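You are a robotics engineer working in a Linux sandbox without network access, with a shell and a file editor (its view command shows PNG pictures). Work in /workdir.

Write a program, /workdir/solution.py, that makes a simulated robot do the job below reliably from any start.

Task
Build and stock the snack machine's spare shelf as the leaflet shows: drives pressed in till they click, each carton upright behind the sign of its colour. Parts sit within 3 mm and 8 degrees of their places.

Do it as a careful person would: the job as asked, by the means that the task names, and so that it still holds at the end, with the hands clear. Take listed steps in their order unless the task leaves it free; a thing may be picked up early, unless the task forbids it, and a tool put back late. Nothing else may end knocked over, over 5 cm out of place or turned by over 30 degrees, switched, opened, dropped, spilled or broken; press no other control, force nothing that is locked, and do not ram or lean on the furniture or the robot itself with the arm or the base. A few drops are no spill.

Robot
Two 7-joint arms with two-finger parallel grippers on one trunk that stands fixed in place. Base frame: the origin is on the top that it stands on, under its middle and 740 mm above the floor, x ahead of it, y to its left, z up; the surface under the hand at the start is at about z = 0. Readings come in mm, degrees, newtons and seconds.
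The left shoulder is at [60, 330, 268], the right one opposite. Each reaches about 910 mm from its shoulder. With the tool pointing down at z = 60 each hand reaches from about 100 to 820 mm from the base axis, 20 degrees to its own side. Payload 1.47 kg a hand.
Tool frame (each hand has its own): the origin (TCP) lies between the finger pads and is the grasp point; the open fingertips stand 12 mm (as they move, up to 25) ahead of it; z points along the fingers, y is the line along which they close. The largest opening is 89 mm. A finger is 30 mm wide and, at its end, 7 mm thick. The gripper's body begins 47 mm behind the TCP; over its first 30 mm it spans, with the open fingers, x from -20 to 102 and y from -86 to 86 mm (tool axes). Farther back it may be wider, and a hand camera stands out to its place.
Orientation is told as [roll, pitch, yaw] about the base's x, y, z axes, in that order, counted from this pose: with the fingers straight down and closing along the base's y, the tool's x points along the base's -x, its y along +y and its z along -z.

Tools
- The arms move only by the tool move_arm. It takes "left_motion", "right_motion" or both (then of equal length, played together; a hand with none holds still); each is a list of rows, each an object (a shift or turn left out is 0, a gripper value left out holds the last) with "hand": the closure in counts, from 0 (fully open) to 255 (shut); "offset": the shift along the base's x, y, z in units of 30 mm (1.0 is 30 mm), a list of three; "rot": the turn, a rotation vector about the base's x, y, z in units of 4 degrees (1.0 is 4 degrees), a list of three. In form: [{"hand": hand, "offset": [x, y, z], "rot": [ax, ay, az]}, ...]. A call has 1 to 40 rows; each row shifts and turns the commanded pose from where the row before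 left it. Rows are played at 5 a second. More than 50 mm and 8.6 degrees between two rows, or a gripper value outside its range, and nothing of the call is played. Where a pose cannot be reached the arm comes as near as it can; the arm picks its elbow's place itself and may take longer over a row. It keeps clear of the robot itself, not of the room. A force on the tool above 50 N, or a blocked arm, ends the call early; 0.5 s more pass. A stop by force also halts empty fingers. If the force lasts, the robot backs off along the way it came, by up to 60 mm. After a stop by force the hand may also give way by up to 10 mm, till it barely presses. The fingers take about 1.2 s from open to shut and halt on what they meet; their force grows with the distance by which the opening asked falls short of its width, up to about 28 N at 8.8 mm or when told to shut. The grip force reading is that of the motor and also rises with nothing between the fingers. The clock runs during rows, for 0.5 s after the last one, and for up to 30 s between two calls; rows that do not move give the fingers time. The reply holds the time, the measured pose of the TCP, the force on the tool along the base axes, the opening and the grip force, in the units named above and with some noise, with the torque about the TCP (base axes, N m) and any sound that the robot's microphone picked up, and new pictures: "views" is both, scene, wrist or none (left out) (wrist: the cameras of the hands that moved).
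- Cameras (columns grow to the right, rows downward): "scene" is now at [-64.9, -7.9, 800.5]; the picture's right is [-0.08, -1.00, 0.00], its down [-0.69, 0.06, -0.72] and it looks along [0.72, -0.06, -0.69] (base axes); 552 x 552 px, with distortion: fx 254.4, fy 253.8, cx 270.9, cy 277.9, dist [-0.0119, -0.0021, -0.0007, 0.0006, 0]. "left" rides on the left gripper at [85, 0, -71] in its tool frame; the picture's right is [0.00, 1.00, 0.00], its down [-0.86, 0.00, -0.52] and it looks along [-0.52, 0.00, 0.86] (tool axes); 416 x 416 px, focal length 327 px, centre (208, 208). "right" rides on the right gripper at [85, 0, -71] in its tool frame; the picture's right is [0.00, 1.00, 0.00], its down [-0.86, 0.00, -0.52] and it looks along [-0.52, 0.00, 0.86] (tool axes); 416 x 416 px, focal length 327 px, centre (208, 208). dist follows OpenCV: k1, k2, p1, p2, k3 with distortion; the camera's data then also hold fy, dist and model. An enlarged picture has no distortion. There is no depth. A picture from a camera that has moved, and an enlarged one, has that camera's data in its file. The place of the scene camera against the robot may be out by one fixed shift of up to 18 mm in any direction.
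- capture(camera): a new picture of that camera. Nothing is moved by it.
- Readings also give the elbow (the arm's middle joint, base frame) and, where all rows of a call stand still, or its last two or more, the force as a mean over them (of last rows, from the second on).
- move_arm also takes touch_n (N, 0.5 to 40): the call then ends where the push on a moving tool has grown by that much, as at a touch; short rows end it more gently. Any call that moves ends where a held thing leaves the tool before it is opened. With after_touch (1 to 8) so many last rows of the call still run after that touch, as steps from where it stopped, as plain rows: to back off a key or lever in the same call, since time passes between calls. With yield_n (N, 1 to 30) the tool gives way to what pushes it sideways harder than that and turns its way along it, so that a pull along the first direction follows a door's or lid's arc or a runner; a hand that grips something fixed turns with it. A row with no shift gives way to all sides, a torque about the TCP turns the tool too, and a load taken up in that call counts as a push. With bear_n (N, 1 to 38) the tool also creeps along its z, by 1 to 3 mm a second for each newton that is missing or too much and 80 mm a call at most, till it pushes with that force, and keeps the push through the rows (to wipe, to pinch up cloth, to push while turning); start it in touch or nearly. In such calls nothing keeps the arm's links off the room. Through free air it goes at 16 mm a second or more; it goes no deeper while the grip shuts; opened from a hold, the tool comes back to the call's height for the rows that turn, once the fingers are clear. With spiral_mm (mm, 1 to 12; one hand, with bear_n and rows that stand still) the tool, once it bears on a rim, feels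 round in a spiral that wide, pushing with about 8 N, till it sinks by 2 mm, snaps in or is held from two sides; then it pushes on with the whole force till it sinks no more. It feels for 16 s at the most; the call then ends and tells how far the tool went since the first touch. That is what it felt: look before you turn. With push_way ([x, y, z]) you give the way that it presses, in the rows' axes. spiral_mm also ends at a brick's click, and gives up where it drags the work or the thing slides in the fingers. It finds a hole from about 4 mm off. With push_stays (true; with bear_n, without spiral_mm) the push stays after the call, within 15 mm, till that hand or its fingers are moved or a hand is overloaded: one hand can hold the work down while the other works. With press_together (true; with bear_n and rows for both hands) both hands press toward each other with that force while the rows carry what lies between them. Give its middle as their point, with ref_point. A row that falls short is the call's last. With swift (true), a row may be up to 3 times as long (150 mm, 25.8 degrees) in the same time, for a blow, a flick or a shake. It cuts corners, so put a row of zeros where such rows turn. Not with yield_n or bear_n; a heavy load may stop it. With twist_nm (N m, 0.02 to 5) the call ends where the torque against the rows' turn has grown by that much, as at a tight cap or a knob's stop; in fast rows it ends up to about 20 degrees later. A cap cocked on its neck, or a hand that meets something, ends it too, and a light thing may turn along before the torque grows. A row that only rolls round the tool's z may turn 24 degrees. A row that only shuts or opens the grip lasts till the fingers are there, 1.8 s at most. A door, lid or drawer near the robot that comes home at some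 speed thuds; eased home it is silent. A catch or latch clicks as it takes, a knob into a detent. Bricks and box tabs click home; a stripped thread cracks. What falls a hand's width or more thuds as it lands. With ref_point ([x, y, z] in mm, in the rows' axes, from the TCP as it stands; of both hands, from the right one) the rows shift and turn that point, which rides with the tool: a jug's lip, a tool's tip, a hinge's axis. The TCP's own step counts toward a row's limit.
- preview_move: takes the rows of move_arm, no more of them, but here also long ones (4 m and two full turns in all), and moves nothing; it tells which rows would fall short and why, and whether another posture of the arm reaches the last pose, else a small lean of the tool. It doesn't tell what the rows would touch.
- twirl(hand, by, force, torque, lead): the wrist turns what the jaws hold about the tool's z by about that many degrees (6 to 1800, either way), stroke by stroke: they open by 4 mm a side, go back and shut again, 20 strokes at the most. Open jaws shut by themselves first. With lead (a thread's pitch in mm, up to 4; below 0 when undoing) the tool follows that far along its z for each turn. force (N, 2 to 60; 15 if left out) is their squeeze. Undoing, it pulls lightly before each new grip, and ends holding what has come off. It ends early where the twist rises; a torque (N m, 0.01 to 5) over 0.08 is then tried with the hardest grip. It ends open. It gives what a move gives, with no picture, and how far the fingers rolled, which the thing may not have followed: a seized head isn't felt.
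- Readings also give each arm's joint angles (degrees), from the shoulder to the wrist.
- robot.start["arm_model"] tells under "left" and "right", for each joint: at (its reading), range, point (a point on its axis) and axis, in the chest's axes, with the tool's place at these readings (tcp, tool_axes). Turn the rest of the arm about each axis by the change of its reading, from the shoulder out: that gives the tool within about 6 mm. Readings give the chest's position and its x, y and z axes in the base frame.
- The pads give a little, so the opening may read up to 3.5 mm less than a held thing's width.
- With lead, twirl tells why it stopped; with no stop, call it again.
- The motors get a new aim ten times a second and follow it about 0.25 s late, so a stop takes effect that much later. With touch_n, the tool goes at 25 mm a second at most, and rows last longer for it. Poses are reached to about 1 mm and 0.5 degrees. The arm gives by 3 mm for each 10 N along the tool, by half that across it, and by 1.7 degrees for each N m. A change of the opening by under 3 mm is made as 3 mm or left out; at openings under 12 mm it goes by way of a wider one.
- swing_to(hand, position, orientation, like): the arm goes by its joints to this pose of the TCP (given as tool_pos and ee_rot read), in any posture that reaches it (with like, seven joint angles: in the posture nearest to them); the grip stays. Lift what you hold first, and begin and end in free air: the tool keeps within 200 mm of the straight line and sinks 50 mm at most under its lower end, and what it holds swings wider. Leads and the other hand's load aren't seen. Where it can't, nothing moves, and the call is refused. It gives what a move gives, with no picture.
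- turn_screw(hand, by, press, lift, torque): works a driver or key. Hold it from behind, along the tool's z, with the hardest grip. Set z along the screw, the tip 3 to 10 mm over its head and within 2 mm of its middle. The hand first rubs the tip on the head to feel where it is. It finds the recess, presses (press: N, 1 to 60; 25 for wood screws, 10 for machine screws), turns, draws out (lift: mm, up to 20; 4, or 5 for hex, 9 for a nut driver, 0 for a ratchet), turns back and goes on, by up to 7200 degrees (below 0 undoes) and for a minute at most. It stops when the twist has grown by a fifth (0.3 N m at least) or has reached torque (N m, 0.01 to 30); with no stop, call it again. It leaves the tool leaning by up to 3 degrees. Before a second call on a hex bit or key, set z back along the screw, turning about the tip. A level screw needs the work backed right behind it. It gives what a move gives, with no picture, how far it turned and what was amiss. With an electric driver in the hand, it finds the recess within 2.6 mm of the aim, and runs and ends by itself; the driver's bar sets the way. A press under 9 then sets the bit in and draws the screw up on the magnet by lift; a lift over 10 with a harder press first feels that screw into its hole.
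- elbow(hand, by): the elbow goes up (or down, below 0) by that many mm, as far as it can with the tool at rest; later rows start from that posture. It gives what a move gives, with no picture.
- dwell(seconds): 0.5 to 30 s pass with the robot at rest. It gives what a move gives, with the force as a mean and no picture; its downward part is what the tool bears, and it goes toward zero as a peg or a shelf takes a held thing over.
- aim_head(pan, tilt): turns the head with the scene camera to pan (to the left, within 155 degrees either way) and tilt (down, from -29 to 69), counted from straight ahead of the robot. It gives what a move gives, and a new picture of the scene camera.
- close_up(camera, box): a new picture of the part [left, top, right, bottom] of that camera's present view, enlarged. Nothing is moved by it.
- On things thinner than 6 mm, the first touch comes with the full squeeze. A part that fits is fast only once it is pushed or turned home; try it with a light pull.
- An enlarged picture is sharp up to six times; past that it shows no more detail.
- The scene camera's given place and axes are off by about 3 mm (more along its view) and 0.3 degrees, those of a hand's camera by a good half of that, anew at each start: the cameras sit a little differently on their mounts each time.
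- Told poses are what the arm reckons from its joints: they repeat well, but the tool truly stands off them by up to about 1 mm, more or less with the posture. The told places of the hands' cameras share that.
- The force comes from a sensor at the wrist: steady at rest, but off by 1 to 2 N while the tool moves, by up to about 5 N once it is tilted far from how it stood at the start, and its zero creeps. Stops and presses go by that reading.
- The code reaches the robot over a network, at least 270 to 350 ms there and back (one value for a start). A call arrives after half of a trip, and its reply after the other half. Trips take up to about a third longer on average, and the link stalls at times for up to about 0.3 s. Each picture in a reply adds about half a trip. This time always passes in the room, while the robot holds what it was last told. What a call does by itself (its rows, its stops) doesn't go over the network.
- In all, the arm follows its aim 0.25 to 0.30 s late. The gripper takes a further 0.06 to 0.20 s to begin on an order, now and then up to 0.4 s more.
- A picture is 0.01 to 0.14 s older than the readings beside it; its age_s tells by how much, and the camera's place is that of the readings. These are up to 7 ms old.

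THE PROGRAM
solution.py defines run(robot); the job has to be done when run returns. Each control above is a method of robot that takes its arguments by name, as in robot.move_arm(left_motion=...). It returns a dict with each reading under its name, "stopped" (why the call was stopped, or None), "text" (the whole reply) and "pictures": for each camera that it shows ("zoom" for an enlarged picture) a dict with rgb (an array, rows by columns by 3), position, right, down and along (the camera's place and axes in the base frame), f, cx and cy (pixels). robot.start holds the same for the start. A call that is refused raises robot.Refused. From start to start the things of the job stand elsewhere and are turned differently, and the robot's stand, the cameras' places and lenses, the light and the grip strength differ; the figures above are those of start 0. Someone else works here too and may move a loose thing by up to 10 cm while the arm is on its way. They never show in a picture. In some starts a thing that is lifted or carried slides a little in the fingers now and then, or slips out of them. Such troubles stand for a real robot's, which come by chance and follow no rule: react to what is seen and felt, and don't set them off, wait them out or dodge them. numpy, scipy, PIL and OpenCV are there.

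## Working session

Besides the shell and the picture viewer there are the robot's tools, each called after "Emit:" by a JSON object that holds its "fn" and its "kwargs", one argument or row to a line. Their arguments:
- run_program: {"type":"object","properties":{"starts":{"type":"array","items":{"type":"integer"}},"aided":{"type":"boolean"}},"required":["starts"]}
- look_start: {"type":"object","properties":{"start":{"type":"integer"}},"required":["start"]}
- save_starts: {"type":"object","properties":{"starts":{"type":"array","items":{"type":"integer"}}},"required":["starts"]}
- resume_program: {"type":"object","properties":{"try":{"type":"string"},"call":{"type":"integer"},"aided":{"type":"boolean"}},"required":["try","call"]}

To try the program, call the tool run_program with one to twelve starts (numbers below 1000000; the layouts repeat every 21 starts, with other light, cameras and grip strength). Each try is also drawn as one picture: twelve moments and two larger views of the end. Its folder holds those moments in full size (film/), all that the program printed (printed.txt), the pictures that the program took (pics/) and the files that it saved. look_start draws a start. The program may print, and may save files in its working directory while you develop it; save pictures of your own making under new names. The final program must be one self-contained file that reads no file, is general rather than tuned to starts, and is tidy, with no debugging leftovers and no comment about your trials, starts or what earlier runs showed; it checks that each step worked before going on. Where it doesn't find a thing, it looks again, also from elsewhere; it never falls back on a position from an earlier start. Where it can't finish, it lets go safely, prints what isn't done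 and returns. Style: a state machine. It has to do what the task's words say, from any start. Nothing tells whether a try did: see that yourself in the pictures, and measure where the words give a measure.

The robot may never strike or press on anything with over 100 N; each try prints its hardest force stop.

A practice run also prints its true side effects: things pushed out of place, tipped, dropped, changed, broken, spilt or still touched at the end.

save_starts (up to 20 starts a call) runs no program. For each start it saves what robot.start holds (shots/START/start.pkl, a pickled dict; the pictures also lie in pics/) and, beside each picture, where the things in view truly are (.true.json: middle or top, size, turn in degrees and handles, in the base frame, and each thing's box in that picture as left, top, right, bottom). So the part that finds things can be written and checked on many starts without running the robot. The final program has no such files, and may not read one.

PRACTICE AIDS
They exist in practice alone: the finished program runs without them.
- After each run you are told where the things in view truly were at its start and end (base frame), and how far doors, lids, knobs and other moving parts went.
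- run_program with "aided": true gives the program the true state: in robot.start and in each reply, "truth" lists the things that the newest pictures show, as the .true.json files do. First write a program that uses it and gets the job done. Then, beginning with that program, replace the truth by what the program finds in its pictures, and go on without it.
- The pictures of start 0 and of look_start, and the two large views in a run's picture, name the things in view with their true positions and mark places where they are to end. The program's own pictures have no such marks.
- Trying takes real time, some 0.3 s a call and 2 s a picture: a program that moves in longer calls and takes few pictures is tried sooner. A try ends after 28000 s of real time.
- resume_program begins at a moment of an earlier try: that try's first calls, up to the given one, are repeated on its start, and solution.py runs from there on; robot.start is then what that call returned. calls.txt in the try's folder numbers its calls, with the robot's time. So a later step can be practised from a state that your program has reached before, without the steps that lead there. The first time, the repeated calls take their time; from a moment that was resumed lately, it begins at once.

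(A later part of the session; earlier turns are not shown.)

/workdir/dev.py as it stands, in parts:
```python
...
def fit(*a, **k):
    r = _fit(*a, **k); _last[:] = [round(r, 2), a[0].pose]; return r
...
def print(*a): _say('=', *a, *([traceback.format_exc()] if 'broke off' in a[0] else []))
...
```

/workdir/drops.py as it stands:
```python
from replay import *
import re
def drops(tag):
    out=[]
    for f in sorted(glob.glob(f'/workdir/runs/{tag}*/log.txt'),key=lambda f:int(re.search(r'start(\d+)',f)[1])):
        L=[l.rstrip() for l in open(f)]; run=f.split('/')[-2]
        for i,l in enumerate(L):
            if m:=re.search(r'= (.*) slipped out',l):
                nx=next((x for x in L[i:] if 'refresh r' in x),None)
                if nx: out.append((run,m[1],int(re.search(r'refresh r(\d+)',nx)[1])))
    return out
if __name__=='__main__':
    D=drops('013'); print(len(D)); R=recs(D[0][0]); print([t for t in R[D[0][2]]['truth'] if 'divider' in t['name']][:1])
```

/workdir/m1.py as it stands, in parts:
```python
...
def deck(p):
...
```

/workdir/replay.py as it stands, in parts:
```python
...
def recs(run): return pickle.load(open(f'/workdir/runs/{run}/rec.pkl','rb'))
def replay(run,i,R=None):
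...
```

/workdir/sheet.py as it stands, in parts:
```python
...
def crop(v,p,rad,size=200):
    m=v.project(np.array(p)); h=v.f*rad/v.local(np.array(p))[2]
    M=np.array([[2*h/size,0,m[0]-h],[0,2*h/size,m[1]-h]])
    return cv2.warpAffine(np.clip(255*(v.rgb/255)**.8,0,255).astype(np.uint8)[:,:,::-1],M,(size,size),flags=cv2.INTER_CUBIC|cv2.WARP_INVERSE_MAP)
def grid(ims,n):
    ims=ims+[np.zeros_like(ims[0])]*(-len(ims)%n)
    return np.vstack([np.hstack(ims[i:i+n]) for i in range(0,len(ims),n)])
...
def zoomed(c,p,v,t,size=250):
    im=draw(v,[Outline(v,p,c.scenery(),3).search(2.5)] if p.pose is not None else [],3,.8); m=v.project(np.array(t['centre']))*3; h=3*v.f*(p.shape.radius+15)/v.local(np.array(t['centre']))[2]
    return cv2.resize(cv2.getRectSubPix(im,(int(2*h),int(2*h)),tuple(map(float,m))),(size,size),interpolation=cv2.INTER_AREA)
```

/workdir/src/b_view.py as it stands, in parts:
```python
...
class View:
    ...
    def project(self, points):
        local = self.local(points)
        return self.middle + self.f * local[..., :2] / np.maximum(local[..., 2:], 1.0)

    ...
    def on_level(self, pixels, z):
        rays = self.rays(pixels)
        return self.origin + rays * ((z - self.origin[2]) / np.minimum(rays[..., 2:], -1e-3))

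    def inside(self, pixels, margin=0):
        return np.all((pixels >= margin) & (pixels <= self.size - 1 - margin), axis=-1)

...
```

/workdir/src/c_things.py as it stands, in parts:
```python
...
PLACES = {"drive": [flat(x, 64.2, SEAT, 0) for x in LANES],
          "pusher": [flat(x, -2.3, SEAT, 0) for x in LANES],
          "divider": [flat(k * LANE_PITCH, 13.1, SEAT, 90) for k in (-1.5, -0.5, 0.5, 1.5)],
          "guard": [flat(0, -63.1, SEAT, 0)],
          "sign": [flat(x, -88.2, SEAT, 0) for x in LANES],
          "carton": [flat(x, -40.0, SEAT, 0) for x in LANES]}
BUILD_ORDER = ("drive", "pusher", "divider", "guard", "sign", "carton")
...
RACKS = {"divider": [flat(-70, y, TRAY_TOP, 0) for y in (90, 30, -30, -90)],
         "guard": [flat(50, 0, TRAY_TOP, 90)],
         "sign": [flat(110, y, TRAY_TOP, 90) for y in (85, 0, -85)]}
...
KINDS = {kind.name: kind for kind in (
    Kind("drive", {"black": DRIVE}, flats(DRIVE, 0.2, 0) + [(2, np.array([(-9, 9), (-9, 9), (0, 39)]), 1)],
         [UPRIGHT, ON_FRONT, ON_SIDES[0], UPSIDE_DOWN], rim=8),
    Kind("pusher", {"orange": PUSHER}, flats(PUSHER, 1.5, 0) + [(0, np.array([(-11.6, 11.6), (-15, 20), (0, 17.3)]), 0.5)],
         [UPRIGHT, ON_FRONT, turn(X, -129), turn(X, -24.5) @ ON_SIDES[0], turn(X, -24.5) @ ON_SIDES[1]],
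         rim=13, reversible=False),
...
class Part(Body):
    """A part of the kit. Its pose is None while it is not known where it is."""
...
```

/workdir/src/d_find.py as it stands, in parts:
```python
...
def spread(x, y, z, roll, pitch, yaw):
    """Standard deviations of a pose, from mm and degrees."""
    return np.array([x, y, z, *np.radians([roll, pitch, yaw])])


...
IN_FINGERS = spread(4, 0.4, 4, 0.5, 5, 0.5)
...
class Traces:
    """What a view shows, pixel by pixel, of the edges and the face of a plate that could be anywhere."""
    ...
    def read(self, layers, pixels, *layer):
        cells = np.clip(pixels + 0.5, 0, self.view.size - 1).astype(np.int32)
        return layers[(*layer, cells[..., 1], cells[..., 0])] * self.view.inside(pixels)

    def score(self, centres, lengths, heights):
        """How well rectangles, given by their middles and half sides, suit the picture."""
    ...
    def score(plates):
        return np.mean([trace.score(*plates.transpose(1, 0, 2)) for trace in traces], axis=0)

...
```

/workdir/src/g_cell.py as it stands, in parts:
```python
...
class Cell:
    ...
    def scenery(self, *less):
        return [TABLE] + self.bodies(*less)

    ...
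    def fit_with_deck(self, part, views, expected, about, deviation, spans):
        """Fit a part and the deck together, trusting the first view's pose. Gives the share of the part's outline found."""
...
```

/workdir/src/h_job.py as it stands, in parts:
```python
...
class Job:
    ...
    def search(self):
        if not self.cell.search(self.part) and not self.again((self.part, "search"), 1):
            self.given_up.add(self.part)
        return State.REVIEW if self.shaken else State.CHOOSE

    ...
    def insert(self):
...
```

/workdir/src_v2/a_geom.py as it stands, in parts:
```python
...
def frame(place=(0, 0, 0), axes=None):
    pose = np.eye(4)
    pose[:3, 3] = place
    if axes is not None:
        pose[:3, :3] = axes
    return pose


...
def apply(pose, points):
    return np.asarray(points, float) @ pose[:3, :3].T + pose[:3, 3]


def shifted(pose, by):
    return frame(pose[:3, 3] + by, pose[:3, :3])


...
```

View /tmp/s.png

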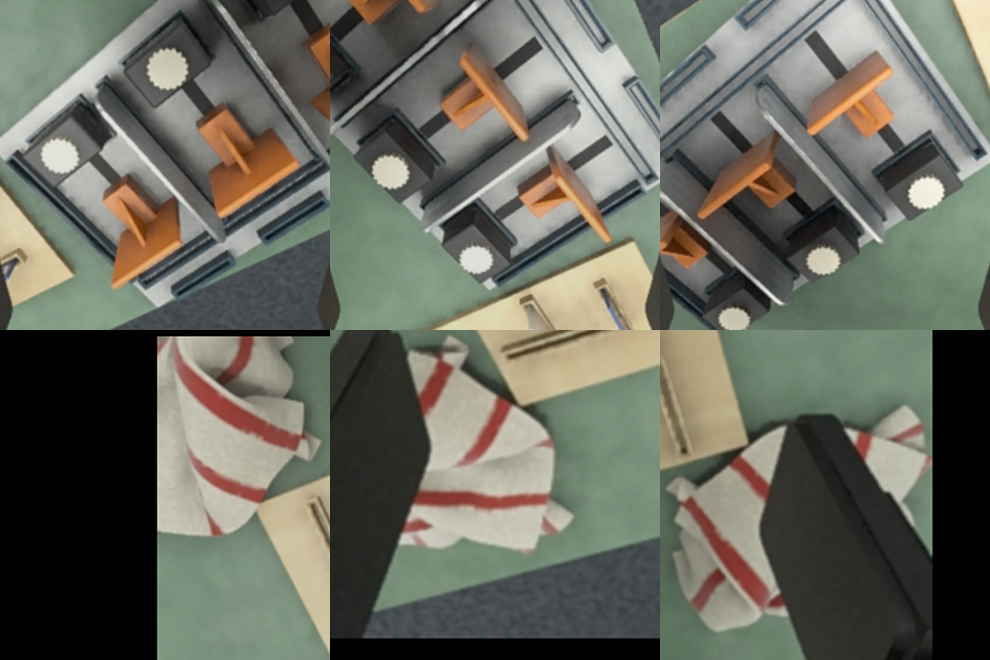

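```bash
cd /workdir; cat src/d_find.py
```

```text
# ---------------------------------------------------------------- finding and fitting

def spread(x, y, z, roll, pitch, yaw):
    """Standard deviations of a pose, from mm and degrees."""
    return np.array([x, y, z, *np.radians([roll, pitch, yaw])])


LYING_FLAT = spread(20, 20, 0.02, 0.005, 0.005, 10)
LYING_ANYHOW = spread(20, 20, 3, 10, 10, 15)
IN_FINGERS = spread(4, 0.4, 4, 0.5, 5, 0.5)
ON_MOUNT = spread(2.5, 2.5, 4, 0.4, 0.4, 0.4)
ON_HEAD = spread(15, 15, 15, 0.4, 0.4, 0.4)
VIEW_DRIFT = spread(0.8, 0.8, 0.8, 0.01, 0.01, 0.01)


def difference(pose, other, about):
    """The shift and turn, in the frame `about`, that take `other` to `pose`."""
    step = inverse(about) @ pose @ inverse(other) @ about
    return np.concatenate([step[:3, 3], cv2.Rodrigues(step[:3, :3])[0][:, 0]])


def adjust(unknowns, outlines, scale):
    """Move bodies and camera mounts so that the outlines meet the edges that were found for them.

    Each unknown is (body or camera, the pose it is expected at, frame of its spread, its spread).
    """
    size = 6 * len(unknowns)
    for _ in range(5):
        matrix, vector = np.zeros((size, size)), np.zeros(size)
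        for body, outline in outlines:
            misses = outline.misses(body.pose)
            slopes = np.zeros((len(misses), size))
            for index, (thing, _, about, _) in enumerate(unknowns):
                if thing is body:
                    slopes[:, 6 * index:6 * index + 6] = outline.slopes(body.pose, about)
                elif thing is outline.view.camera:
                    slopes[:, 6 * index:6 * index + 6] = -outline.slopes(body.pose, outline.view.told)
            weights = outline.weights(misses, scale) / max(1.0, len(misses) / 60)
            weighted = slopes.T * weights
            matrix += weighted @ slopes
            vector += weighted @ misses
        for index, (thing, expected, about, deviation) in enumerate(unknowns):
            rows = np.arange(6 * index, 6 * index + 6)
            matrix[rows, rows] += deviation ** -2
            vector[rows] += difference(thing.mount if isinstance(thing, Camera) else thing.pose, expected, about) / deviation ** 2
        for step, (thing, _, about, _) in zip(-np.linalg.solve(matrix, vector).reshape(-1, 6), unknowns):
            if isinstance(thing, Camera):
                thing.mount = nudged(about, step) @ thing.mount
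            else:
                thing.pose = nudged(about, step) @ inverse(about) @ thing.pose


def drifting(views):
    """Copies of views that may each be a little off, and the unknowns for that."""
    views = [copy.copy(view) for view in views]
    for view in views:
        view.camera = copy.copy(view.camera)
    return views, [(view.camera, view.camera.mount, np.eye(4), VIEW_DRIFT) for view in views]


def fit(body, views, others, deviation, about=None, spans=(6, 4, 2.5), drift=False):
    """Refine a body's pose on the edges in these views; gives the share of its outline that was found."""
    views, unknowns = drifting(views) if drift else (views, [])
    unknowns.append((body, body.pose, frame(body.centre) if about is None else about, deviation))
    spacing = 6 if body.shape.radius > 140 else 3
    for span in spans:
        outlines = [Outline(view, body, others, spacing).search(span) for view in views]
        adjust(unknowns, [(body, outline) for outline in outlines], span / 2.5)
    found = np.concatenate([outline.agreement(body.pose) for outline in outlines])
    return float(found.sum()) / max(len(found), 20)


def calibrate(camera, deviation, views, deck, deck_deviation, others, tools=()):
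    """Fit a camera's mount and the deck together; for a hand camera, its open fingertips help."""
    unknowns = [(deck, deck.pose, frame(deck.centre), deck_deviation), (camera, camera.mount, np.eye(4), deviation)]
    fingers = [(Body(FINGERTIPS, tool), view) for tool, view in zip(tools, views)]
    for span, finger_span in ((6, 0), (4, 0), (3, 7), (2.5, 4), (2, 2)):
        outlines = [(deck, Outline(view, deck, others, 6).search(span)) for view in views]
        outlines += [(body, Outline(view, body, [], 3).search(finger_span)) for body, view in fingers if finger_span]
        adjust(unknowns, outlines, max(span, finger_span) / 2.5)
    return float(np.concatenate([outline.agreement(body.pose) for body, outline in outlines]).mean())


def spins(first, last, step):
    return [turn(Z, yaw) for yaw in np.arange(first, last, step)]


def resting(shape, axes, x, y, level):
    """The pose of a shape that lies with these axes on this level, its middle over (x, y)."""
    middle = axes @ shape.centre
    return frame((x - middle[0], y - middle[1], level - (shape.vertices @ axes[2]).min()), axes)


def open_labels(view, known):
    """A view's labels, less the floor and what known bodies account for."""
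    labels = view.labels.copy()
    labels[view.cover(view.extra, grow=6) | view.cover(known, grow=1) | ~view.cover([TABLE])] = LABELS.index("hidden")
    return labels


def shadow_of(shape, pose, eye, level, corner, size, grain):
    """The materials of a shape, as the eye sees them against a level plane."""
    canvas = np.zeros((size, size), np.uint8)
    pieces = [apply(pose, corners) for corners in shape.corners]
    order = range(len(pieces)) if len(pieces) > 5 else np.argsort([-np.linalg.norm(p.mean(0) - eye) for p in pieces])
    for index in order:
        rays = pieces[index] - eye
        spots = eye[:2] + rays[:, :2] * (level - eye[2]) / np.minimum(rays[:, 2:], -1)
        paint(canvas, np.clip((spots - corner) / grain, -2000, 2000), MATERIAL[shape.materials[index]] + 1)
    return canvas


def matches(shape, attitudes, sights, seed, reach, grain):
    """For each attitude, the place within reach of the seed where the shape suits the labels best.

    Sights are pairs of a view and its labels. Gives (area in mm2 that speaks for it, pose), best first.
    """
    steps = np.round(np.broadcast_to(reach, 2) / grain).astype(int)
    poses = [resting(shape, axes, *seed) for axes in attitudes]
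    scores = np.zeros((len(poses), 2 * steps[1] + 1, 2 * steps[0] + 1), np.float32)
    for view, labels in sights:
        middle = np.mean([apply(pose, shape.centre) for pose in poses], axis=0)
        rays = np.vstack([apply(pose, shape.vertices) for pose in poses[::3]]) - view.origin
        spots = view.origin[:2] + rays[:, :2] * (middle[2] - view.origin[2]) / np.minimum(rays[:, 2:], -1)
        half = math.ceil(min(np.abs(spots - middle[:2]).max(), 3 * shape.radius) / grain) + 1
        grid = np.stack(np.meshgrid(*[middle[k] + grain * np.arange(-half - steps[k], half + steps[k] + 1) for k in (0, 1)],
                                    middle[2:]), -1)[:, :, 0]
        pixels = np.float32(view.project(grid))
        evidence = {name: cv2.remap(cv2.blur(SUPPORT[name][labels], (2, 2)), pixels[..., 0] + 0.5, pixels[..., 1] + 0.5,
                                    cv2.INTER_LINEAR) for name in set(shape.materials)}
        for score, pose in zip(scores, poses):
            canvas = shadow_of(shape, pose, view.origin, middle[2], middle[:2] - half * grain, 2 * half + 1, grain)
            for name, values in evidence.items():
                score += cv2.matchTemplate(values, np.float32(canvas == MATERIAL[name] + 1), cv2.TM_CCORR)
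    found = []
    for score, pose in zip(scores, poses):
        row, column = np.unravel_index(np.argmax(score), score.shape)
        found.append((float(score[row, column]) * grain ** 2, shifted(pose, (*((column, row) - steps) * grain, 0))))
    return sorted(found, key=lambda match: -match[0])


def support_for(body, sights):
    """The area (mm2) of a body's silhouettes that the labels speak for, and their whole area in sight."""
    score = area = 0.0
    for view, labels in sights:
        canvas = np.zeros(labels.shape, np.uint8)
        pieces = [apply(body.pose, corners) for corners in body.shape.corners]
        for index in np.argsort([-np.linalg.norm(piece.mean(0) - view.origin) for piece in pieces]):
            paint(canvas, np.clip(view.project(pieces[index]), -4000, 4000), index + 1)
        pixel = (view.local(body.centre)[2] / view.f) ** 2
        for index, name in enumerate(body.shape.materials):
            under = labels[(canvas == index + 1) & (labels != LABELS.index("hidden"))]
            score, area = score + pixel * SUPPORT[name][under].sum(), area + pixel * len(under)
    return score, area


def blobs(sights, label, height, least):
    """Where the patches with this label lie, if at this height; the largest first."""
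    found = []
    for view, labels in sights:
        mask = cv2.morphologyEx(np.uint8(labels == LABELS.index(label)), cv2.MORPH_OPEN, np.ones((3, 3), np.uint8))
        _, _, stats, centres = cv2.connectedComponentsWithStats(mask)
        for pixels, centre in zip(stats[1:, cv2.CC_STAT_AREA], centres[1:]):
            place = view.on_level(centre, height)
            area = pixels * (view.local(place)[2] / view.f) ** 2
            if least < area < 20000 and np.all((place[:2] > WORKTOP[0]) & (place[:2] < WORKTOP[1])):
                found.append((area, place))
    return [place for _, place in sorted(found, key=lambda blob: -blob[0])]


def level_at(bodies, x, y):
    """Height of the table, tray or deck floor at this place."""
    level = 0.0
    for body in bodies:
        local = apply(inverse(body.pose), (x, y, 0))
        if body.shape.radius > 140 and body.shape.high[2] < 30 and np.all(np.abs(local[:2] - body.shape.centre[:2])
                                                                          < body.shape.high[:2] - body.shape.centre[:2]):
            level = max(level, body.shape.piece_high[0, 2])
    return level


def sunk(part, others, depth):
    """Whether a part at this pose would reach so deep into something else."""
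    points = apply(part.pose, part.shape.skin)
    return any(body.shape.gap(apply(inverse(body.pose), points), 1) < -depth for body in others)


def lift_clear(part, others):
    """Raise a part by the little that it seems to reach into what it lies on."""
    for rise in (0, 1, 2, 3):
        if not sunk(Body(part.shape, shifted(part.pose, rise * Z)), others, 0.3):
            part.pose = shifted(part.pose, rise * Z)
            break


def settle(part, views, others):
    """Fit a loose part; if it comes out nearly flat on its support, lay it flat. Gives the share of outline found."""
    share = fit(part, views, others, LYING_ANYHOW, spans=(7, 5, 3, 2), drift=True)
    free = part.pose
    axes = min((aligning(free[:3, :3] @ rest[2], Z) for rest in part.kind.rests + [ON_BACK, ON_SIDES[1]]), key=angle_of)
    level = level_at(others, *part.centre[:2])
    if angle_of(axes) < 6 and abs(part.vertices[:, 2].min() - level) < 7:
        part.pose = resting(part.shape, axes @ free[:3, :3], *part.centre[:2], level)
        flat_share = fit(part, views, others, spread(20, 20, 0.5, 0.01, 0.01, 10), spans=(3, 2), drift=True)
        if flat_share > share - 0.08:
            part.pose = shifted(part.pose, Z * (level - part.vertices[:, 2].min()))
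            return flat_share
        part.pose = free
    lift_clear(part, others)
    return share


def locate(part, views, others, seed, reach=36):
    """Find how a part lies near the seed. Gives the evidence for it (mm2), or 0 if it is not there."""
    sights = [(view, open_labels(view, [body for body in others if isinstance(body, Part)])) for view in views]
    level = level_at(others, *seed[:2])
    attitudes = [spin @ rest for rest in part.kind.rests for spin in spins(0, 360, 12)]
    tried, best = [], (0, None)
    found = matches(part.shape, attitudes, sights, (*seed[:2], level), reach, 2.0)
    for score, pose in found:
        if len(tried) == 4 or score < 0.75 * found[0][0] or score <= 0:
            break
        if any(angle_of(inverse(other) @ pose @ flip) < 30 for other in tried for flip in part.kind.flips):
            continue
        tried.append(pose)
        part.pose = pose
        share = settle(part, views, others)
        score, area = support_for(part, sights)
        if share > 0.58 and score > 0.35 * area and score * (0.5 + share) > best[0]:
            best = score * (0.5 + share), part.pose
    part.pose = best[1]
    return best[0]


class Traces:
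    """What a view shows, pixel by pixel, of the edges and the face of a plate that could be anywhere."""

    BINS = 12

    def __init__(self, view, material, known):
        self.view = view
        level = cv2.blur(view.rgb.mean(-1), (5, 5))[..., None] + 40
        slopes = np.stack([cv2.Sobel(view.rgb, -1, *order) / (8 * level) for order in ((1, 0), (0, 1))], -1)
        angles = np.arange(self.BINS) * math.pi / self.BINS
        across = np.moveaxis(np.linalg.norm(slopes @ np.float32([-np.sin(angles), np.cos(angles)]), axis=2), -1, 0)
        edges = np.clip((across - 2 * np.roll(across, self.BINS // 2, 0) - 0.015) / 0.04, 0, 1)
        edges = np.array([cv2.dilate(layer, np.ones((3, 3), np.uint8)) for layer in edges])
        hidden = view.cover(view.extra + [body for body in known if body.shape is LEAFLET], grow=5)
        shown = np.where(view.cover([body for body in known if isinstance(body, Part)]), 0.4, 1) * ~hidden
        self.edges = np.float32((np.maximum(2 * edges - 1, -shown) - 0.7 * edges * self.known_edges(known)) * ~hidden)
        plain = material in ("steel", "white")
        rough = np.clip((across.max(0) - 0.03) / 0.04, 0, 1)
        self.face = np.float32(shown * (SUPPORT[material][view.labels] * (0.4 if plain else 1) - 2 * rough * plain))

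    def bin_of(self, along):
        return np.round(np.arctan2(along[..., 1], along[..., 0]) / math.pi * self.BINS).astype(int) % self.BINS

    def known_edges(self, bodies):
        """For each direction, the pixels near an edge of these bodies."""
        layers = np.zeros((self.BINS, *self.view.rgb.shape[:2]), np.uint8)
        for body in bodies:
            planes, eye = body.shape.edge_planes, apply(inverse(body.pose), self.view.origin)
            ends = body.vertices[body.shape.edges[(planes[..., :3] @ eye + planes[..., 3] > 0).any(1)]]
            for a, b in self.view.project(ends[self.view.local(ends)[..., 2].min(1) > 30]):
                cv2.line(layers[self.bin_of(b - a)], np.int32(a.round()), np.int32(b.round()), 1, 4)
        return layers | np.roll(layers, 1, 0) | np.roll(layers, -1, 0)

    def lines(self, count):
        """The ends, as rays, of the longest straight edges; those that nothing known explains come first."""
        detector = cv2.createLineSegmentDetector(cv2.LSD_REFINE_STD, 1.0, quant=1.2)
        found = [detector.detect(np.uint8(layer.clip(0, 255)))[0] for layer in cv2.split(self.view.rgb)]
        ends = np.vstack([np.zeros((0, 2, 2))] + [lines.reshape(-1, 2, 2) for lines in found if lines is not None])
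        along = ends[:, 1] - ends[:, 0]
        points = ends[:, :1] + along[:, None] * np.linspace(0.1, 0.9, 9)[:, None]
        worth = np.linalg.norm(along, axis=1) * self.read(self.edges, points, self.bin_of(along)[:, None]).mean(1)
        chosen = []
        for index in np.argsort(-worth):
            if len(chosen) < count and worth[index] > 7 and all(
                    np.abs(np.sort(ends[index], 0) - np.sort(ends[other], 0)).max() > 5 for other in chosen):
                chosen.append(index)
        return self.view.rays(ends[chosen])

    def read(self, layers, pixels, *layer):
        cells = np.clip(pixels + 0.5, 0, self.view.size - 1).astype(np.int32)
        return layers[(*layer, cells[..., 1], cells[..., 0])] * self.view.inside(pixels)

    def score(self, centres, lengths, heights):
        """How well rectangles, given by their middles and half sides, suit the picture."""
        signs = np.array([(-1, -1), (1, -1), (1, 1), (-1, 1)])
        corners = self.view.project(centres[:, None] + signs[:, :1] * lengths[:, None] + signs[:, 1:] * heights[:, None])
        sides = np.roll(corners, -1, 1) - corners
        points = corners[:, :, None] + sides[:, :, None] * np.linspace(0.1, 0.9, 8)[:, None]
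        outline = self.read(self.edges, points, self.bin_of(sides)[..., None]).mean(2) @ (0.3, 0.2, 0.3, 0.2)
        spots = np.array([((1 - a) * (1 - b), a * (1 - b), a * b, (1 - a) * b)
                          for a in np.linspace(0.08, 0.92, 7) for b in (0.25, 0.5, 0.75)])
        breadth = np.abs(sides[:, 0, 0] * sides[:, 1, 1] - sides[:, 0, 1] * sides[:, 1, 0]) / np.linalg.norm(sides[:, 0], axis=1).clip(1)
        return outline + self.read(self.face, spots @ corners).mean(1) * np.clip((breadth - 6) / 12, 0, 1)


def edges_in_space(first, second):
    """The lines, as pairs of end points, on which the straight edges of two views meet just over the table."""
    for a, b in itertools.product(first.lines(45), second.lines(45)):
        normals = [unit(np.cross(*rays)) for rays in (a, b)]
        if np.linalg.norm(np.cross(*normals)) > 0.08:
            along, gap = unit(np.cross(*normals)), second.view.origin - first.view.origin
            ends = np.vstack([first.view.origin + a * (gap @ normals[1] / (a @ normals[1]))[:, None],
                              second.view.origin - b * (gap @ normals[0] / (b @ normals[0]))[:, None]])
            at = ends @ along
            if -6 < ends[:, 2].min() and ends[:, 2].max() < 135 and np.ptp(at[:2]) + np.ptp(at[2:]) > 1.3 * np.ptp(at):
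                yield ends[at.argmin()], ends[at.argmax()]


def plates_along(line, size):
    """All the rectangles of this size that have the line in one of their sides, as middles and half sides."""
    along, seen = unit(line[1] - line[0]), np.linalg.norm(line[1] - line[0])
    for side, depth in (size, size[::-1]):
        if 0.3 * side < seen < side + 8:
            rolls = np.linspace(0, 2 * math.pi, int(1.6 * depth), endpoint=False)[:, None]
            out = np.hstack([np.cos(rolls), np.sin(rolls)]) @ aligning(Z, along)[:, :2].T * depth / 2
            for slide in np.linspace(-1, 1, 2 * int(abs(side - seen) / 8) + 3) * (abs(side - seen) / 2 + 1):
                halves = [np.broadcast_to(along * side / 2, out.shape), out]
                yield np.stack([np.mean(line, 0) + slide * along + out, *(halves if side == size[0] else halves[::-1])], 1)


def locate_plate(part, views, others):
    """Find a thin part in any attitude, from its straight edges. Gives the evidence for it, or 0."""
    traces = [Traces(view, part.colour, others) for view in views]
    size = (part.shape.high - part.shape.low)[[0, 2]]
    plates = np.vstack([np.zeros((0, 3, 3))] + [plates for pair in itertools.combinations(traces, 2)
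                                                for line in edges_in_space(*pair) for plates in plates_along(line, size)])
    foot = plates[:, 0, 2] - np.abs(plates[:, 1:, 2]).sum(1)
    plates = plates[(foot > -6) & (foot < 75)]

    def score(plates):
        return np.mean([trace.score(*plates.transpose(1, 0, 2)) for trace in traces], axis=0)

    scores = np.concatenate([score(some) for some in np.array_split(plates, len(plates) // 20000 + 1)])
    best = (0, None)
    for _ in range(min(5, len(plates))):
        centre, length, height = plates[np.argmax(scores)]
        if scores.max() < 0.1:
            break
        scores[np.linalg.norm(np.abs(plates) - np.abs(plates[np.argmax(scores)]), axis=2).max(1) < 7] = -1
        part.pose = frame(centre - height, np.column_stack([unit(length), unit(np.cross(height, length)), unit(height)]))
        share = fit(part, views, others, LYING_ANYHOW, spans=(5, 3, 2), drift=True)
        worth = score(np.array([[part.centre, *(part.pose[:3, [0, 2]] * size / 2).T]]))[0] + share
        if share > 0.6 and worth > max(best[0], 1.22) and not sunk(part, others, 4.5):
            best = worth, part.pose
    part.pose = best[1]
    return best[0]


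def whiteness(part, views):
    """How white these views show the patches of a part that should be printed."""
    total = weight = 0.0
    for view, ranges in itertools.product(views, part.kind.marks):
        eye = unit(apply(inverse(part.pose), view.origin) - part.shape.centre)
        x, z = np.meshgrid(*[np.linspace(*limits, 15) for limits in ranges])
        pixels = view.project(apply(part.pose, np.stack([x, 0 * x + np.sign(eye[1]) * part.shape.high[1], z], -1)))
        if view.inside(pixels).all():
            rgb = view.sample(pixels)
            total, weight = total + eye[1] ** 2 * np.mean(rgb.min(-1) / rgb.max(-1).clip(1)), weight + eye[1] ** 2
    return total / max(weight, 0.3)


def tell_top(part, views, others):
    """A fallen part may fit its outline either way up: decide by its print or by its rounded corners."""
    options = []
    for part.pose in (part.pose, part.pose @ frame(2 * part.shape.centre, turn(Y, 180))):
        share = 0 if part.kind.marks else fit(part, views, others, LYING_ANYHOW, spans=(3, 2), drift=True)
        options.append((share + whiteness(part, views) + 0.04 * part.pose[2, 2], part.pose))
    part.pose = max(options, key=lambda option: option[0])[1]
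    lift_clear(part, others)


def read_lanes(view, leaflet):
    """The colours of the lanes from left to right, as the leaflet's plan shows them, or None."""
    across, up = np.meshgrid(*[np.arange(*limits) for limits in PLAN_PANEL])
    pixels = view.project(apply(leaflet.pose @ BOARD, np.stack([across, up, 0 * up], -1)))
    labels = np.where(view.inside(pixels), label_colours(view.sample(pixels)), 0)
    masks = {colour: labels == LABELS.index(colour) for colour in LANE_COLOURS}
    if min(mask.sum() for mask in masks.values()) < 60:
        return None
    middles = {colour: np.median(across[mask]) for colour, mask in masks.items()}
    return sorted(middles, key=middles.get) if np.diff(sorted(middles.values())).min() > 15 else None
```

```bash
cd /workdir; python - <<'E'
import glob,re,collections,numpy as np
S=collections.defaultdict(list); E=collections.defaultdict(list); O=collections.defaultdict(list)
for f in glob.glob('runs/01[0-9]*/log.txt'):
    cur=None
    for l in open(f):
        if m:=re.search(r'CHOOSE > APPROACH (?:\w+ )?(\w+) \[.*to (\w+)',l): cur=(m[1],m[2]); last=None
        if m:=re.search(r'sight_load r(\d+) .*err \[(.*?)\]',l): last=(f[5:16],m[1],np.array(m[2].split(),float))
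        if (m:=re.search(r'INSERT > RELEASE off seat \[(.*?)\]',l)) and cur and cur[1]!='stage':
            S[cur[0]].append(float(m[1].split()[2]))
            if last: E[cur[0]].append(last)
        if (m:=re.search(r'sits_right r\d+ (?:\w+ )?(\w+) True .*off \[(.*?)\]',l)): O[m[1]].append(np.array(m[2].split(),float))
np.set_printoptions(precision=1,suppress=True)
for k in S:
    e=np.array([x[2] for x in E[k]]); print(k,len(S[k]),'off seat',np.percentile(S[k],[0,5,50,95]),np.sort(S[k])[-4:],'err sd',e.std(0),'big',[(x[0],x[1],x[2].tolist()) for x in E[k] if np.abs(x[2][:2]).max()>1.9][:5])
for k in O: print(k,len(O[k]),np.percentile(np.abs(O[k]),99,axis=0))
E
python - <<'E'
from sheet import *
R=recs('019_start22'); c,p,vs,r=replay('019_start22',68,R); c2,p2,_,_=replay('019_start22',69,R)
p.pose=shifted(p.pose,0*Z)
t=dict(centre=p.centre); ims=[zoomed(c,p,v,t,330) for v in vs]
R=recs('019_start39'); c,p,vs,r=replay('019_start39',106,R)
ims+=[crop(v,(463,-198,7),70,330) for v in vs]
cv2.imwrite('/tmp/s.png',grid(ims,3))
E
```

```text
pusher 58 off seat [-1.  -1.  -0.3  0.7] [0.7 0.9 0.9 1.1] err sd [0.4 0.5 0.5] big []
divider 69 off seat [-2.9 -2.3 -0.8 -0.1] [-0.1  0.3  0.6  3.8] err sd [0.7 0.5 0.8] big [('019_start22', '68', [3.5, 0.5, -0.9])]
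guard 15 off seat [-1.1 -1.  -0.5  0.3] [-0.1 -0.   0.1  0.9] err sd [0.5 0.4 0.4] big []
sign 39 off seat [-1.2 -0.9 -0.4  0.4] [0.3 0.3 0.8 1. ] err sd [0.5 0.5 0.5] big []
carton 47 off seat [-2.3 -1.8 -1.  -0.1] [-0.2 -0.1  0.1  0.3] err sd [1.  0.6 5. ] big [('012_start2/', '147', [-2.2, 0.9, -0.6]), ('012_start2/', '154', [-2.0, 0.7, -0.2]), ('013_start18', '116', [-2.3, -0.0, -2.9])]
drive 132 [0.8 1.1 1.2 3.6 3.  1.4]
pusher 122 [0.9 0.8 1.  1.1 1.3 1. ]
divider 134 [2.  2.2 2.5 4.3 5.2 1.9]
guard 31 [1.  1.3 0.8 1.5 0.8 0.4]
sign 79 [0.7 2.7 1.8 2.5 2.7 3.1]
carton 97 [2.3 1.7 1.6 1.8 1.2 0.9]
```

View /tmp/s.png

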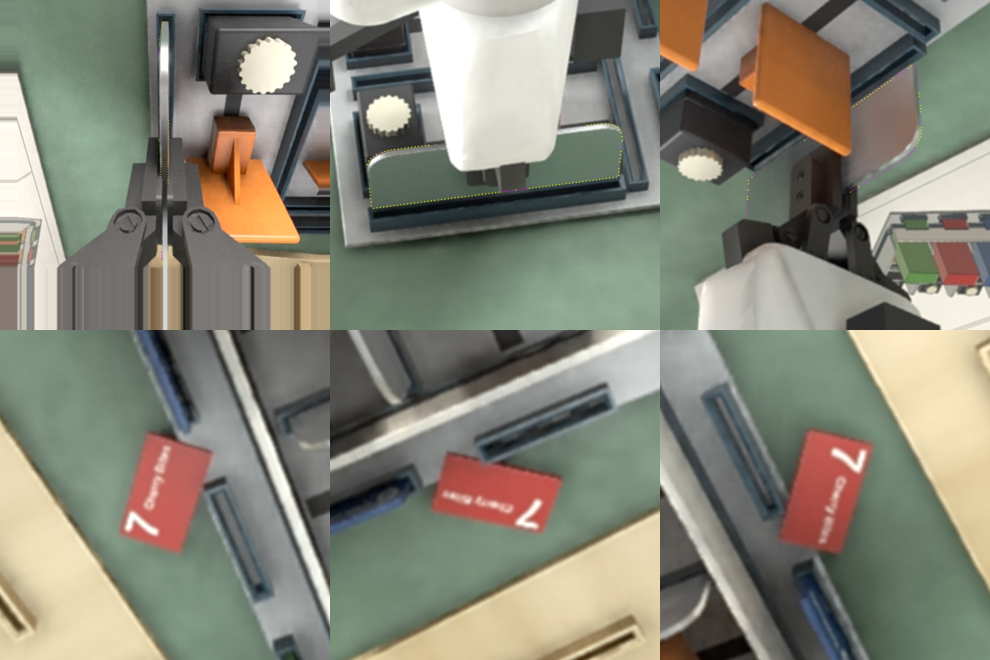

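```bash
cd /workdir; cat > /tmp/e1.py <<'E'
import sys; sys.path.insert(0,'/workdir')
from sheet import *
runs=sorted(os.path.basename(d) for d in glob.glob('/workdir/runs/019*')+glob.glob('/workdir/runs/013*'))
def truth(r,p):
    ts=[t for t in r['truth'] if p.kind.name in t['name'] and (p.colour in t['name'] or len(p.kind.shapes)==1)]
    t=min(ts,key=lambda t:np.linalg.norm(t['centre']-p.centre)) if ts else None
    return t if t and np.linalg.norm(t['centre']-p.centre)<12 else None
mode=sys.argv[1]; res=collections.defaultdict(list)
for run in runs:
    R=recs(run)
    for i,r in enumerate(R):
        if mode=='check' and r['name']=='sits_right' and len(r['views'])==3:
            c,p,vs,r=replay(run,i,R); t=truth(r,p); pose=p.pose
            s=c.fit_with_deck(p,vs,p.pose,frame(p.centre),spread(1,1,2,2,2,1.5),(6,4,2.5))
            d=(p.vertices-apply(c.deck.pose@p.place,p.shape.vertices))[:,2]
            res[p.kind.name].append((round(np.abs(d).max(),1),round(s,2),run[-7:],i,t and t['tilt']))
        if mode=='slot' and r['name']=='refresh' and r['views']:
            c,_,vs,r=replay(run,i,R)
            for kind in RACKS:
                for place in PLACES[kind]:
                    pose=c.deck.pose@place
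                    sv=[v for v in vs if v.inside(v.project(apply(pose,KINDS[kind].shape.vertices)),4).all()]
                    if len(sv)<2 or len(res[kind,True])+len(res[kind,False])>900: continue
                    there=[q for q in c.parts if q.kind.name==kind and q.place is not None and np.linalg.norm(q.place[:3,3]-place[:3,3])<3]
                    p=there[0] if there else Part(KINDS[kind],next(iter(KINDS[kind].shapes)))
                    if not there and (BUILD_ORDER.index(kind)>min(BUILD_ORDER.index(q.kind.name) for q in c.parts+[Part(KINDS['carton'],'red')] if q.place is None)): continue
                    p.pose=pose; t=truth(r,p); s=fit(p,sv,c.scenery(p),spread(1.5,0.7,2,4,2,1),None,(5,3,2),True); p.pose=pose
                    res[kind,bool(there)].append((round(s,2),run[-7:],i,t and t['tilt']))
for k,v in res.items():
    v.sort(key=lambda x:x[0]); print(k,len(v),np.percentile([x[0] for x in v],[5,25,50,75,95]).round(2).tolist() if v else '',[tuple(map(str,x)) for x in (v[:5] if k[1] is True else v[-(14 if k[1] is False else 5):])].__repr__().replace("'",""))
E
(python /tmp/e1.py check > /tmp/o1 2>&1 &) ; python /tmp/e1.py slot; cat /tmp/o1
```

```text
('sign', True) 41 [0.24, 0.9, 0.92, 0.96, 1.0] [(0.07, start13, 213, 9), (0.2, start13, 224, 9), (0.24, start13, 222, 9), (0.3, start13, 211, 10), (0.67, start13, 213, 8)]
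('sign', False) 12 [0.0, 0.0, 0.0, 0.0, 0.0] [(0.0, start18, 101, None), (0.0, start18, 101, None), (0.0, start18, 103, None), (0.0, start18, 105, None), (0.0, start18, 107, None), (0.0, start18, 109, None), (0.0, start18, 110, None), (0.0, start39, 88, None), (0.0, start39, 88, None), (0.0, start39, 105, None), (0.0, start39, 106, None), (0.01, start39, 88, None)]
('divider', True) 251 [0.79, 0.9, 0.95, 0.97, 1.0] [(0.62, start16, 153, 0), (0.64, start16, 213, 0), (0.76, start35, 108, 0), (0.76, start35, 263, 0), (0.77, start16, 210, 0)]
('divider', False) 132 [0.2, 0.38, 0.49, 0.62, 0.91] [(0.88, start35, 130, 0), (0.89, start13, 154, None), (0.89, start35, 187, 7), (0.9, start35, 154, 7), (0.91, start35, 119, 0), (0.91, start35, 151, 0), (0.91, start35, 205, 7), (0.91, start35, 221, 7), (0.92, start35, 108, 0), (0.92, start35, 112, None), (0.92, start35, 141, 0), (0.92, start35, 217, 7), (0.93, start35, 75, 0), (0.93, start35, 156, 7)]
('guard', True) 9 [0.25, 0.96, 0.98, 1.0, 1.0] [(0.2, start13, 211, None), (0.33, start13, 213, None), (0.96, start35, 263, 0), (0.97, start10, 237, 0), (0.98, start17, 170, 0)]
('guard', False) 6 [0.17, 0.22, 0.42, 0.5, 0.55] [(0.17, start18, 84, None), (0.18, _start4, 123, None), (0.36, start22, 94, None), (0.49, _start4, 132, None), (0.5, _start1, 94, None), (0.57, _start4, 131, None)]
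divider 46 [0.43, 0.7, 0.9, 1.75, 4.28] [(4.0, 0.84, start18, 82, 0), (4.2, 0.91, start16, 140, 0), (4.3, 0.92, start39, 65, 0), (5.0, 0.96, start22, 84, 0), (6.9, 0.91, start22, 70, 5)]
guard 9 [0.24, 0.5, 0.8, 0.9, 5.42] [(0.8, 0.97, start17, 140, 0), (0.8, 1.0, start39, 86, 0), (0.9, 0.89, start10, 102, 0), (1.1, 1.0, start22, 103, 0), (8.3, 0.64, start13, 168, None)]
sign 25 [0.6, 0.7, 1.0, 1.1, 1.4] [(1.2, 0.92, start18, 99, 0), (1.3, 0.92, start17, 168, 0), (1.4, 0.83, _start1, 132, 0), (1.4, 0.98, start10, 235, 180), (2.2, 0.96, start10, 121, 0)]
```

```bash
cd /workdir; sed -i 's/^for k,v in res.items():/res["divider",False]=[x for x in res["divider",False] if not (x[1]=="start35" and x[3] is not None)]\nfor k,v in res.items():/; s/for kind in RACKS:/for kind in ["divider"]:/; s/if len(sv)<2 or/if len(sv)<2 or any(q.place is not None and np.linalg.norm(q.place[:3,3]-place[:3,3])<3 for q in c.parts) or/' /tmp/e1.py; python /tmp/e1.py slot; python - <<'E'
from sheet import *
ims=[]
for run,i in (('019_start22',84),('019_start39',65),('019_start22',70)):
    R=recs(run); c,p,vs,r=replay(run,i,R)
    ims+=[zoomed(c,p,v,dict(centre=p.centre),260) for v in vs]
cv2.imwrite('/tmp/s.png',grid(ims,3))
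E
```

```text
('divider', True) 0  []
('divider', False) 113 [0.19, 0.37, 0.47, 0.54, 0.8] [(0.64, start35, 239, None), (0.68, start35, 134, None), (0.7, start35, 85, None), (0.72, start13, 115, None), (0.72, start13, 211, None), (0.72, start35, 268, None), (0.74, start13, 213, None), (0.8, start13, 116, None), (0.8, start35, 254, None), (0.84, start13, 81, None), (0.85, start13, 122, None), (0.88, start13, 90, None), (0.89, start13, 154, None), (0.92, start35, 112, None)]
```

View /tmp/s.png

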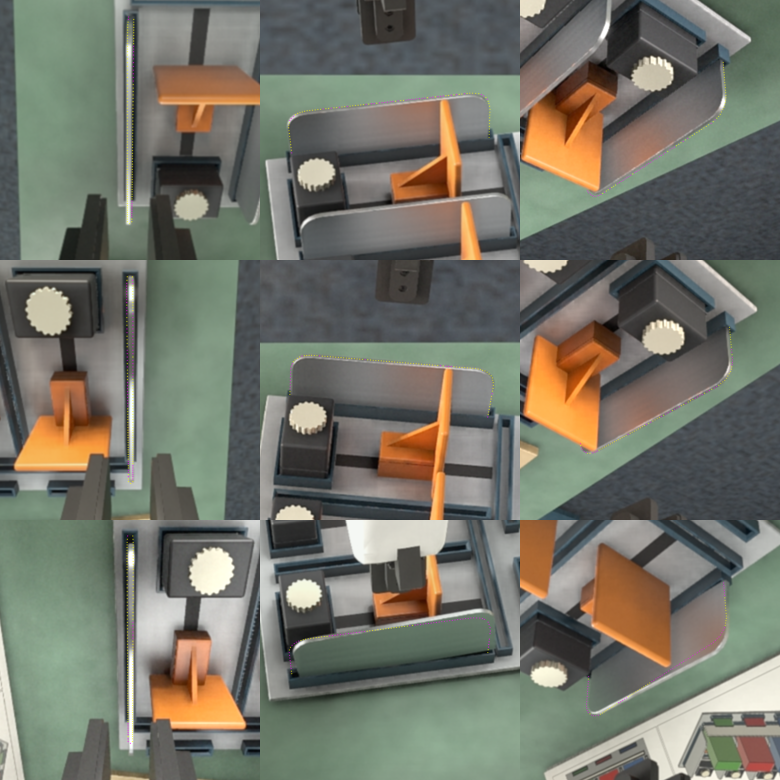

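```bash
cd /workdir; cat > /tmp/e2.py <<'E'
exec(open('/tmp/e1.py').read().split('mode=')[0])
res=collections.defaultdict(list)
for run in runs:
    R=recs(run)
    for i,r in enumerate(R):
        if sys.argv[1]=='load' and r['name']=='sight_load':
            c,p,vs,r=replay(run,i,R); t=truth(r,p); pose=p.pose; deck=c.deck.pose
            if not t: continue
            o=[]
            for spans in ((10,6,4,2.5),(4,3,2.5)):
                c.deck.pose=deck; s=c.fit_with_deck(p,vs,pose,r['tool'],IN_FINGERS,spans); o.append((s,np.abs((p.centre-t['centre'])@p.pose[:3,:3])[[0,2]]))
            res[p.kind.name].append(o+[o[1] if o[1][0]+.03>o[0][0] else o[0]])
            if abs(o[0][1]-o[1][1]).max()>1.5: print(run[-7:],i,p.name,[(round(s,2),e) for s,e in o])
        if sys.argv[1]=='slot' and r['name']=='refresh' and r['views']:
            c,_,vs,r=replay(run,i,R)
            for place in PLACES['divider']:
                pose=c.deck.pose@place
                if np.linalg.norm(vs[0].on_level(vs[0].middle,25)[:2]-pose[:2,3])>70: continue
                there=[q for q in c.parts if q.place is not None and np.linalg.norm(q.place[:3,3]-place[:3,3])<3]
                p=there[0] if there else Part(KINDS['divider'],'steel'); p.pose=pose; t=truth(r,p); p.pose=None
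                others=c.scenery(); tr=[Traces(v,'steel',others) for v in vs]; p.pose=pose
                s=fit(p,vs,others,spread(1.5,0.7,2,4,2,1),None,(5,3,2),True); size=np.array([130,48])
                w=np.mean([x.score(*np.array([[p.centre,*(p.pose[:3,[0,2]]*size/2).T]]).transpose(1,0,2)) for x in tr]); p.pose=pose if there else None
                res[bool(there or t)].append(round(float(s+w),2))
for k,v in res.items():
    if sys.argv[1]=='load': print(k,len(v),[np.sqrt(np.mean([o[j][1]**2 for o in v],0)).round(2).tolist() for j in range(3)])
    else: print(k,sorted(v))
E
(python /tmp/e2.py slot > /tmp/o1 2>&1 &) ; python /tmp/e2.py load; cat /tmp/o1
```

```text
_start1 70 divider [(np.float64(0.92), array([0.1, 2.4])), (np.float64(0.97), array([0.1, 0.7]))]
start10 82 divider [(np.float64(0.76), array([2.1, 4.6])), (np.float64(0.97), array([0.8, 0.9]))]
start10 89 divider [(np.float64(0.79), array([2.1, 4.8])), (np.float64(0.98), array([0.6, 0.4]))]
start12 212 divider [(np.float64(0.91), array([0.3, 3.2])), (np.float64(0.95), array([0.7, 1.3]))]
start13 25 drive [(np.float64(0.73), array([0. , 2.5])), (np.float64(0.75), array([0. , 0.5]))]
start15 65 divider [(np.float64(0.89), array([0.6, 2.4])), (np.float64(0.98), array([0.4, 0.8]))]
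start16 101 divider [(np.float64(0.88), array([0.8, 2.8])), (np.float64(0.95), array([0.4, 0.5]))]
start16 115 divider [(np.float64(0.95), array([0.4, 2.4])), (np.float64(0.99), array([0.3, 0.2]))]
start17 109 divider [(np.float64(0.92), array([0. , 2.4])), (np.float64(0.99), array([0.1, 0.7]))]
start17 116 divider [(np.float64(0.87), array([0.1, 2.2])), (np.float64(0.97), array([0.2, 0.3]))]
start18 66 divider [(np.float64(0.91), array([0.5, 2.6])), (np.float64(0.94), array([0.5, 1.1]))]
start18 80 divider [(np.float64(0.85), array([0.4, 3.6])), (np.float64(0.96), array([0.1, 1.6]))]
start18 114 red carton [(np.float64(0.92), array([1.9, 3. ])), (np.float64(0.82), array([1.3, 0.8]))]
_start6 83 divider [(np.float64(0.92), array([0.1, 2.5])), (np.float64(0.94), array([0.2, 0.5]))]
_start8 103 divider [(np.float64(0.92), array([0. , 3.2])), (np.float64(0.9), array([0.1, 1.2]))]
_start9 147 divider [(np.float64(0.93), array([0.1, 2.3])), (np.float64(0.96), array([0.1, 0.7]))]
start39 70 divider [(np.float64(0.91), array([0.5, 3.4])), (np.float64(0.97), array([0.6, 1.5]))]
drive 54 [[0.46, 1.03], [0.46, 0.94], [0.46, 0.92]]
pusher 150 [[0.53, 0.67], [0.52, 0.67], [0.52, 0.67]]
divider 103 [[0.6, 1.83], [0.51, 1.2], [0.51, 1.2]]
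guard 16 [[0.52, 0.74], [0.53, 0.74], [0.53, 0.74]]
sign 59 [[0.58, 0.73], [0.57, 0.73], [0.57, 0.73]]
carton 82 [[1.01, 1.56], [1.07, 1.5], [1.05, 1.58]]
True [-0.93, -0.9, 0.42, 0.59, 0.63, 0.66, 0.74, 0.81, 0.84, 0.85, 0.86, 0.87, 0.87, 0.9, 0.93, 0.94, 0.94, 0.94, 0.95, 0.95, 0.97, 1.01, 1.02, 1.05, 1.07, 1.1, 1.11, 1.12, 1.12, 1.13, 1.13, 1.13, 1.13, 1.14, 1.15, 1.15, 1.15, 1.17, 1.18, 1.19, 1.19, 1.2, 1.2, 1.2, 1.2, 1.21, 1.22, 1.22, 1.23, 1.24, 1.24, 1.25, 1.26, 1.27, 1.28, 1.28, 1.3, 1.31, 1.31, 1.33, 1.48, 1.48, 1.63]
False [-1.26, -1.08, -1.04, -1.02, -1.0, -0.94, -0.92, -0.88, -0.86, -0.86, -0.86, -0.85, -0.78, -0.77, -0.75, -0.75, -0.72, -0.72, -0.71, -0.7, -0.67, -0.66, -0.65, -0.61, -0.58, -0.56, -0.55, -0.52, -0.51, -0.48, -0.45, -0.32, -0.3, -0.3, -0.29, -0.29, -0.29, -0.29, -0.27, -0.27, -0.26, -0.25, -0.25, -0.23, -0.22, -0.21, -0.21, -0.2, -0.19, -0.18, -0.17, -0.16, -0.14, -0.1, -0.04, 0.04, 0.06, 0.06, 0.08, 0.09, 0.14, 0.17, 0.18]
```

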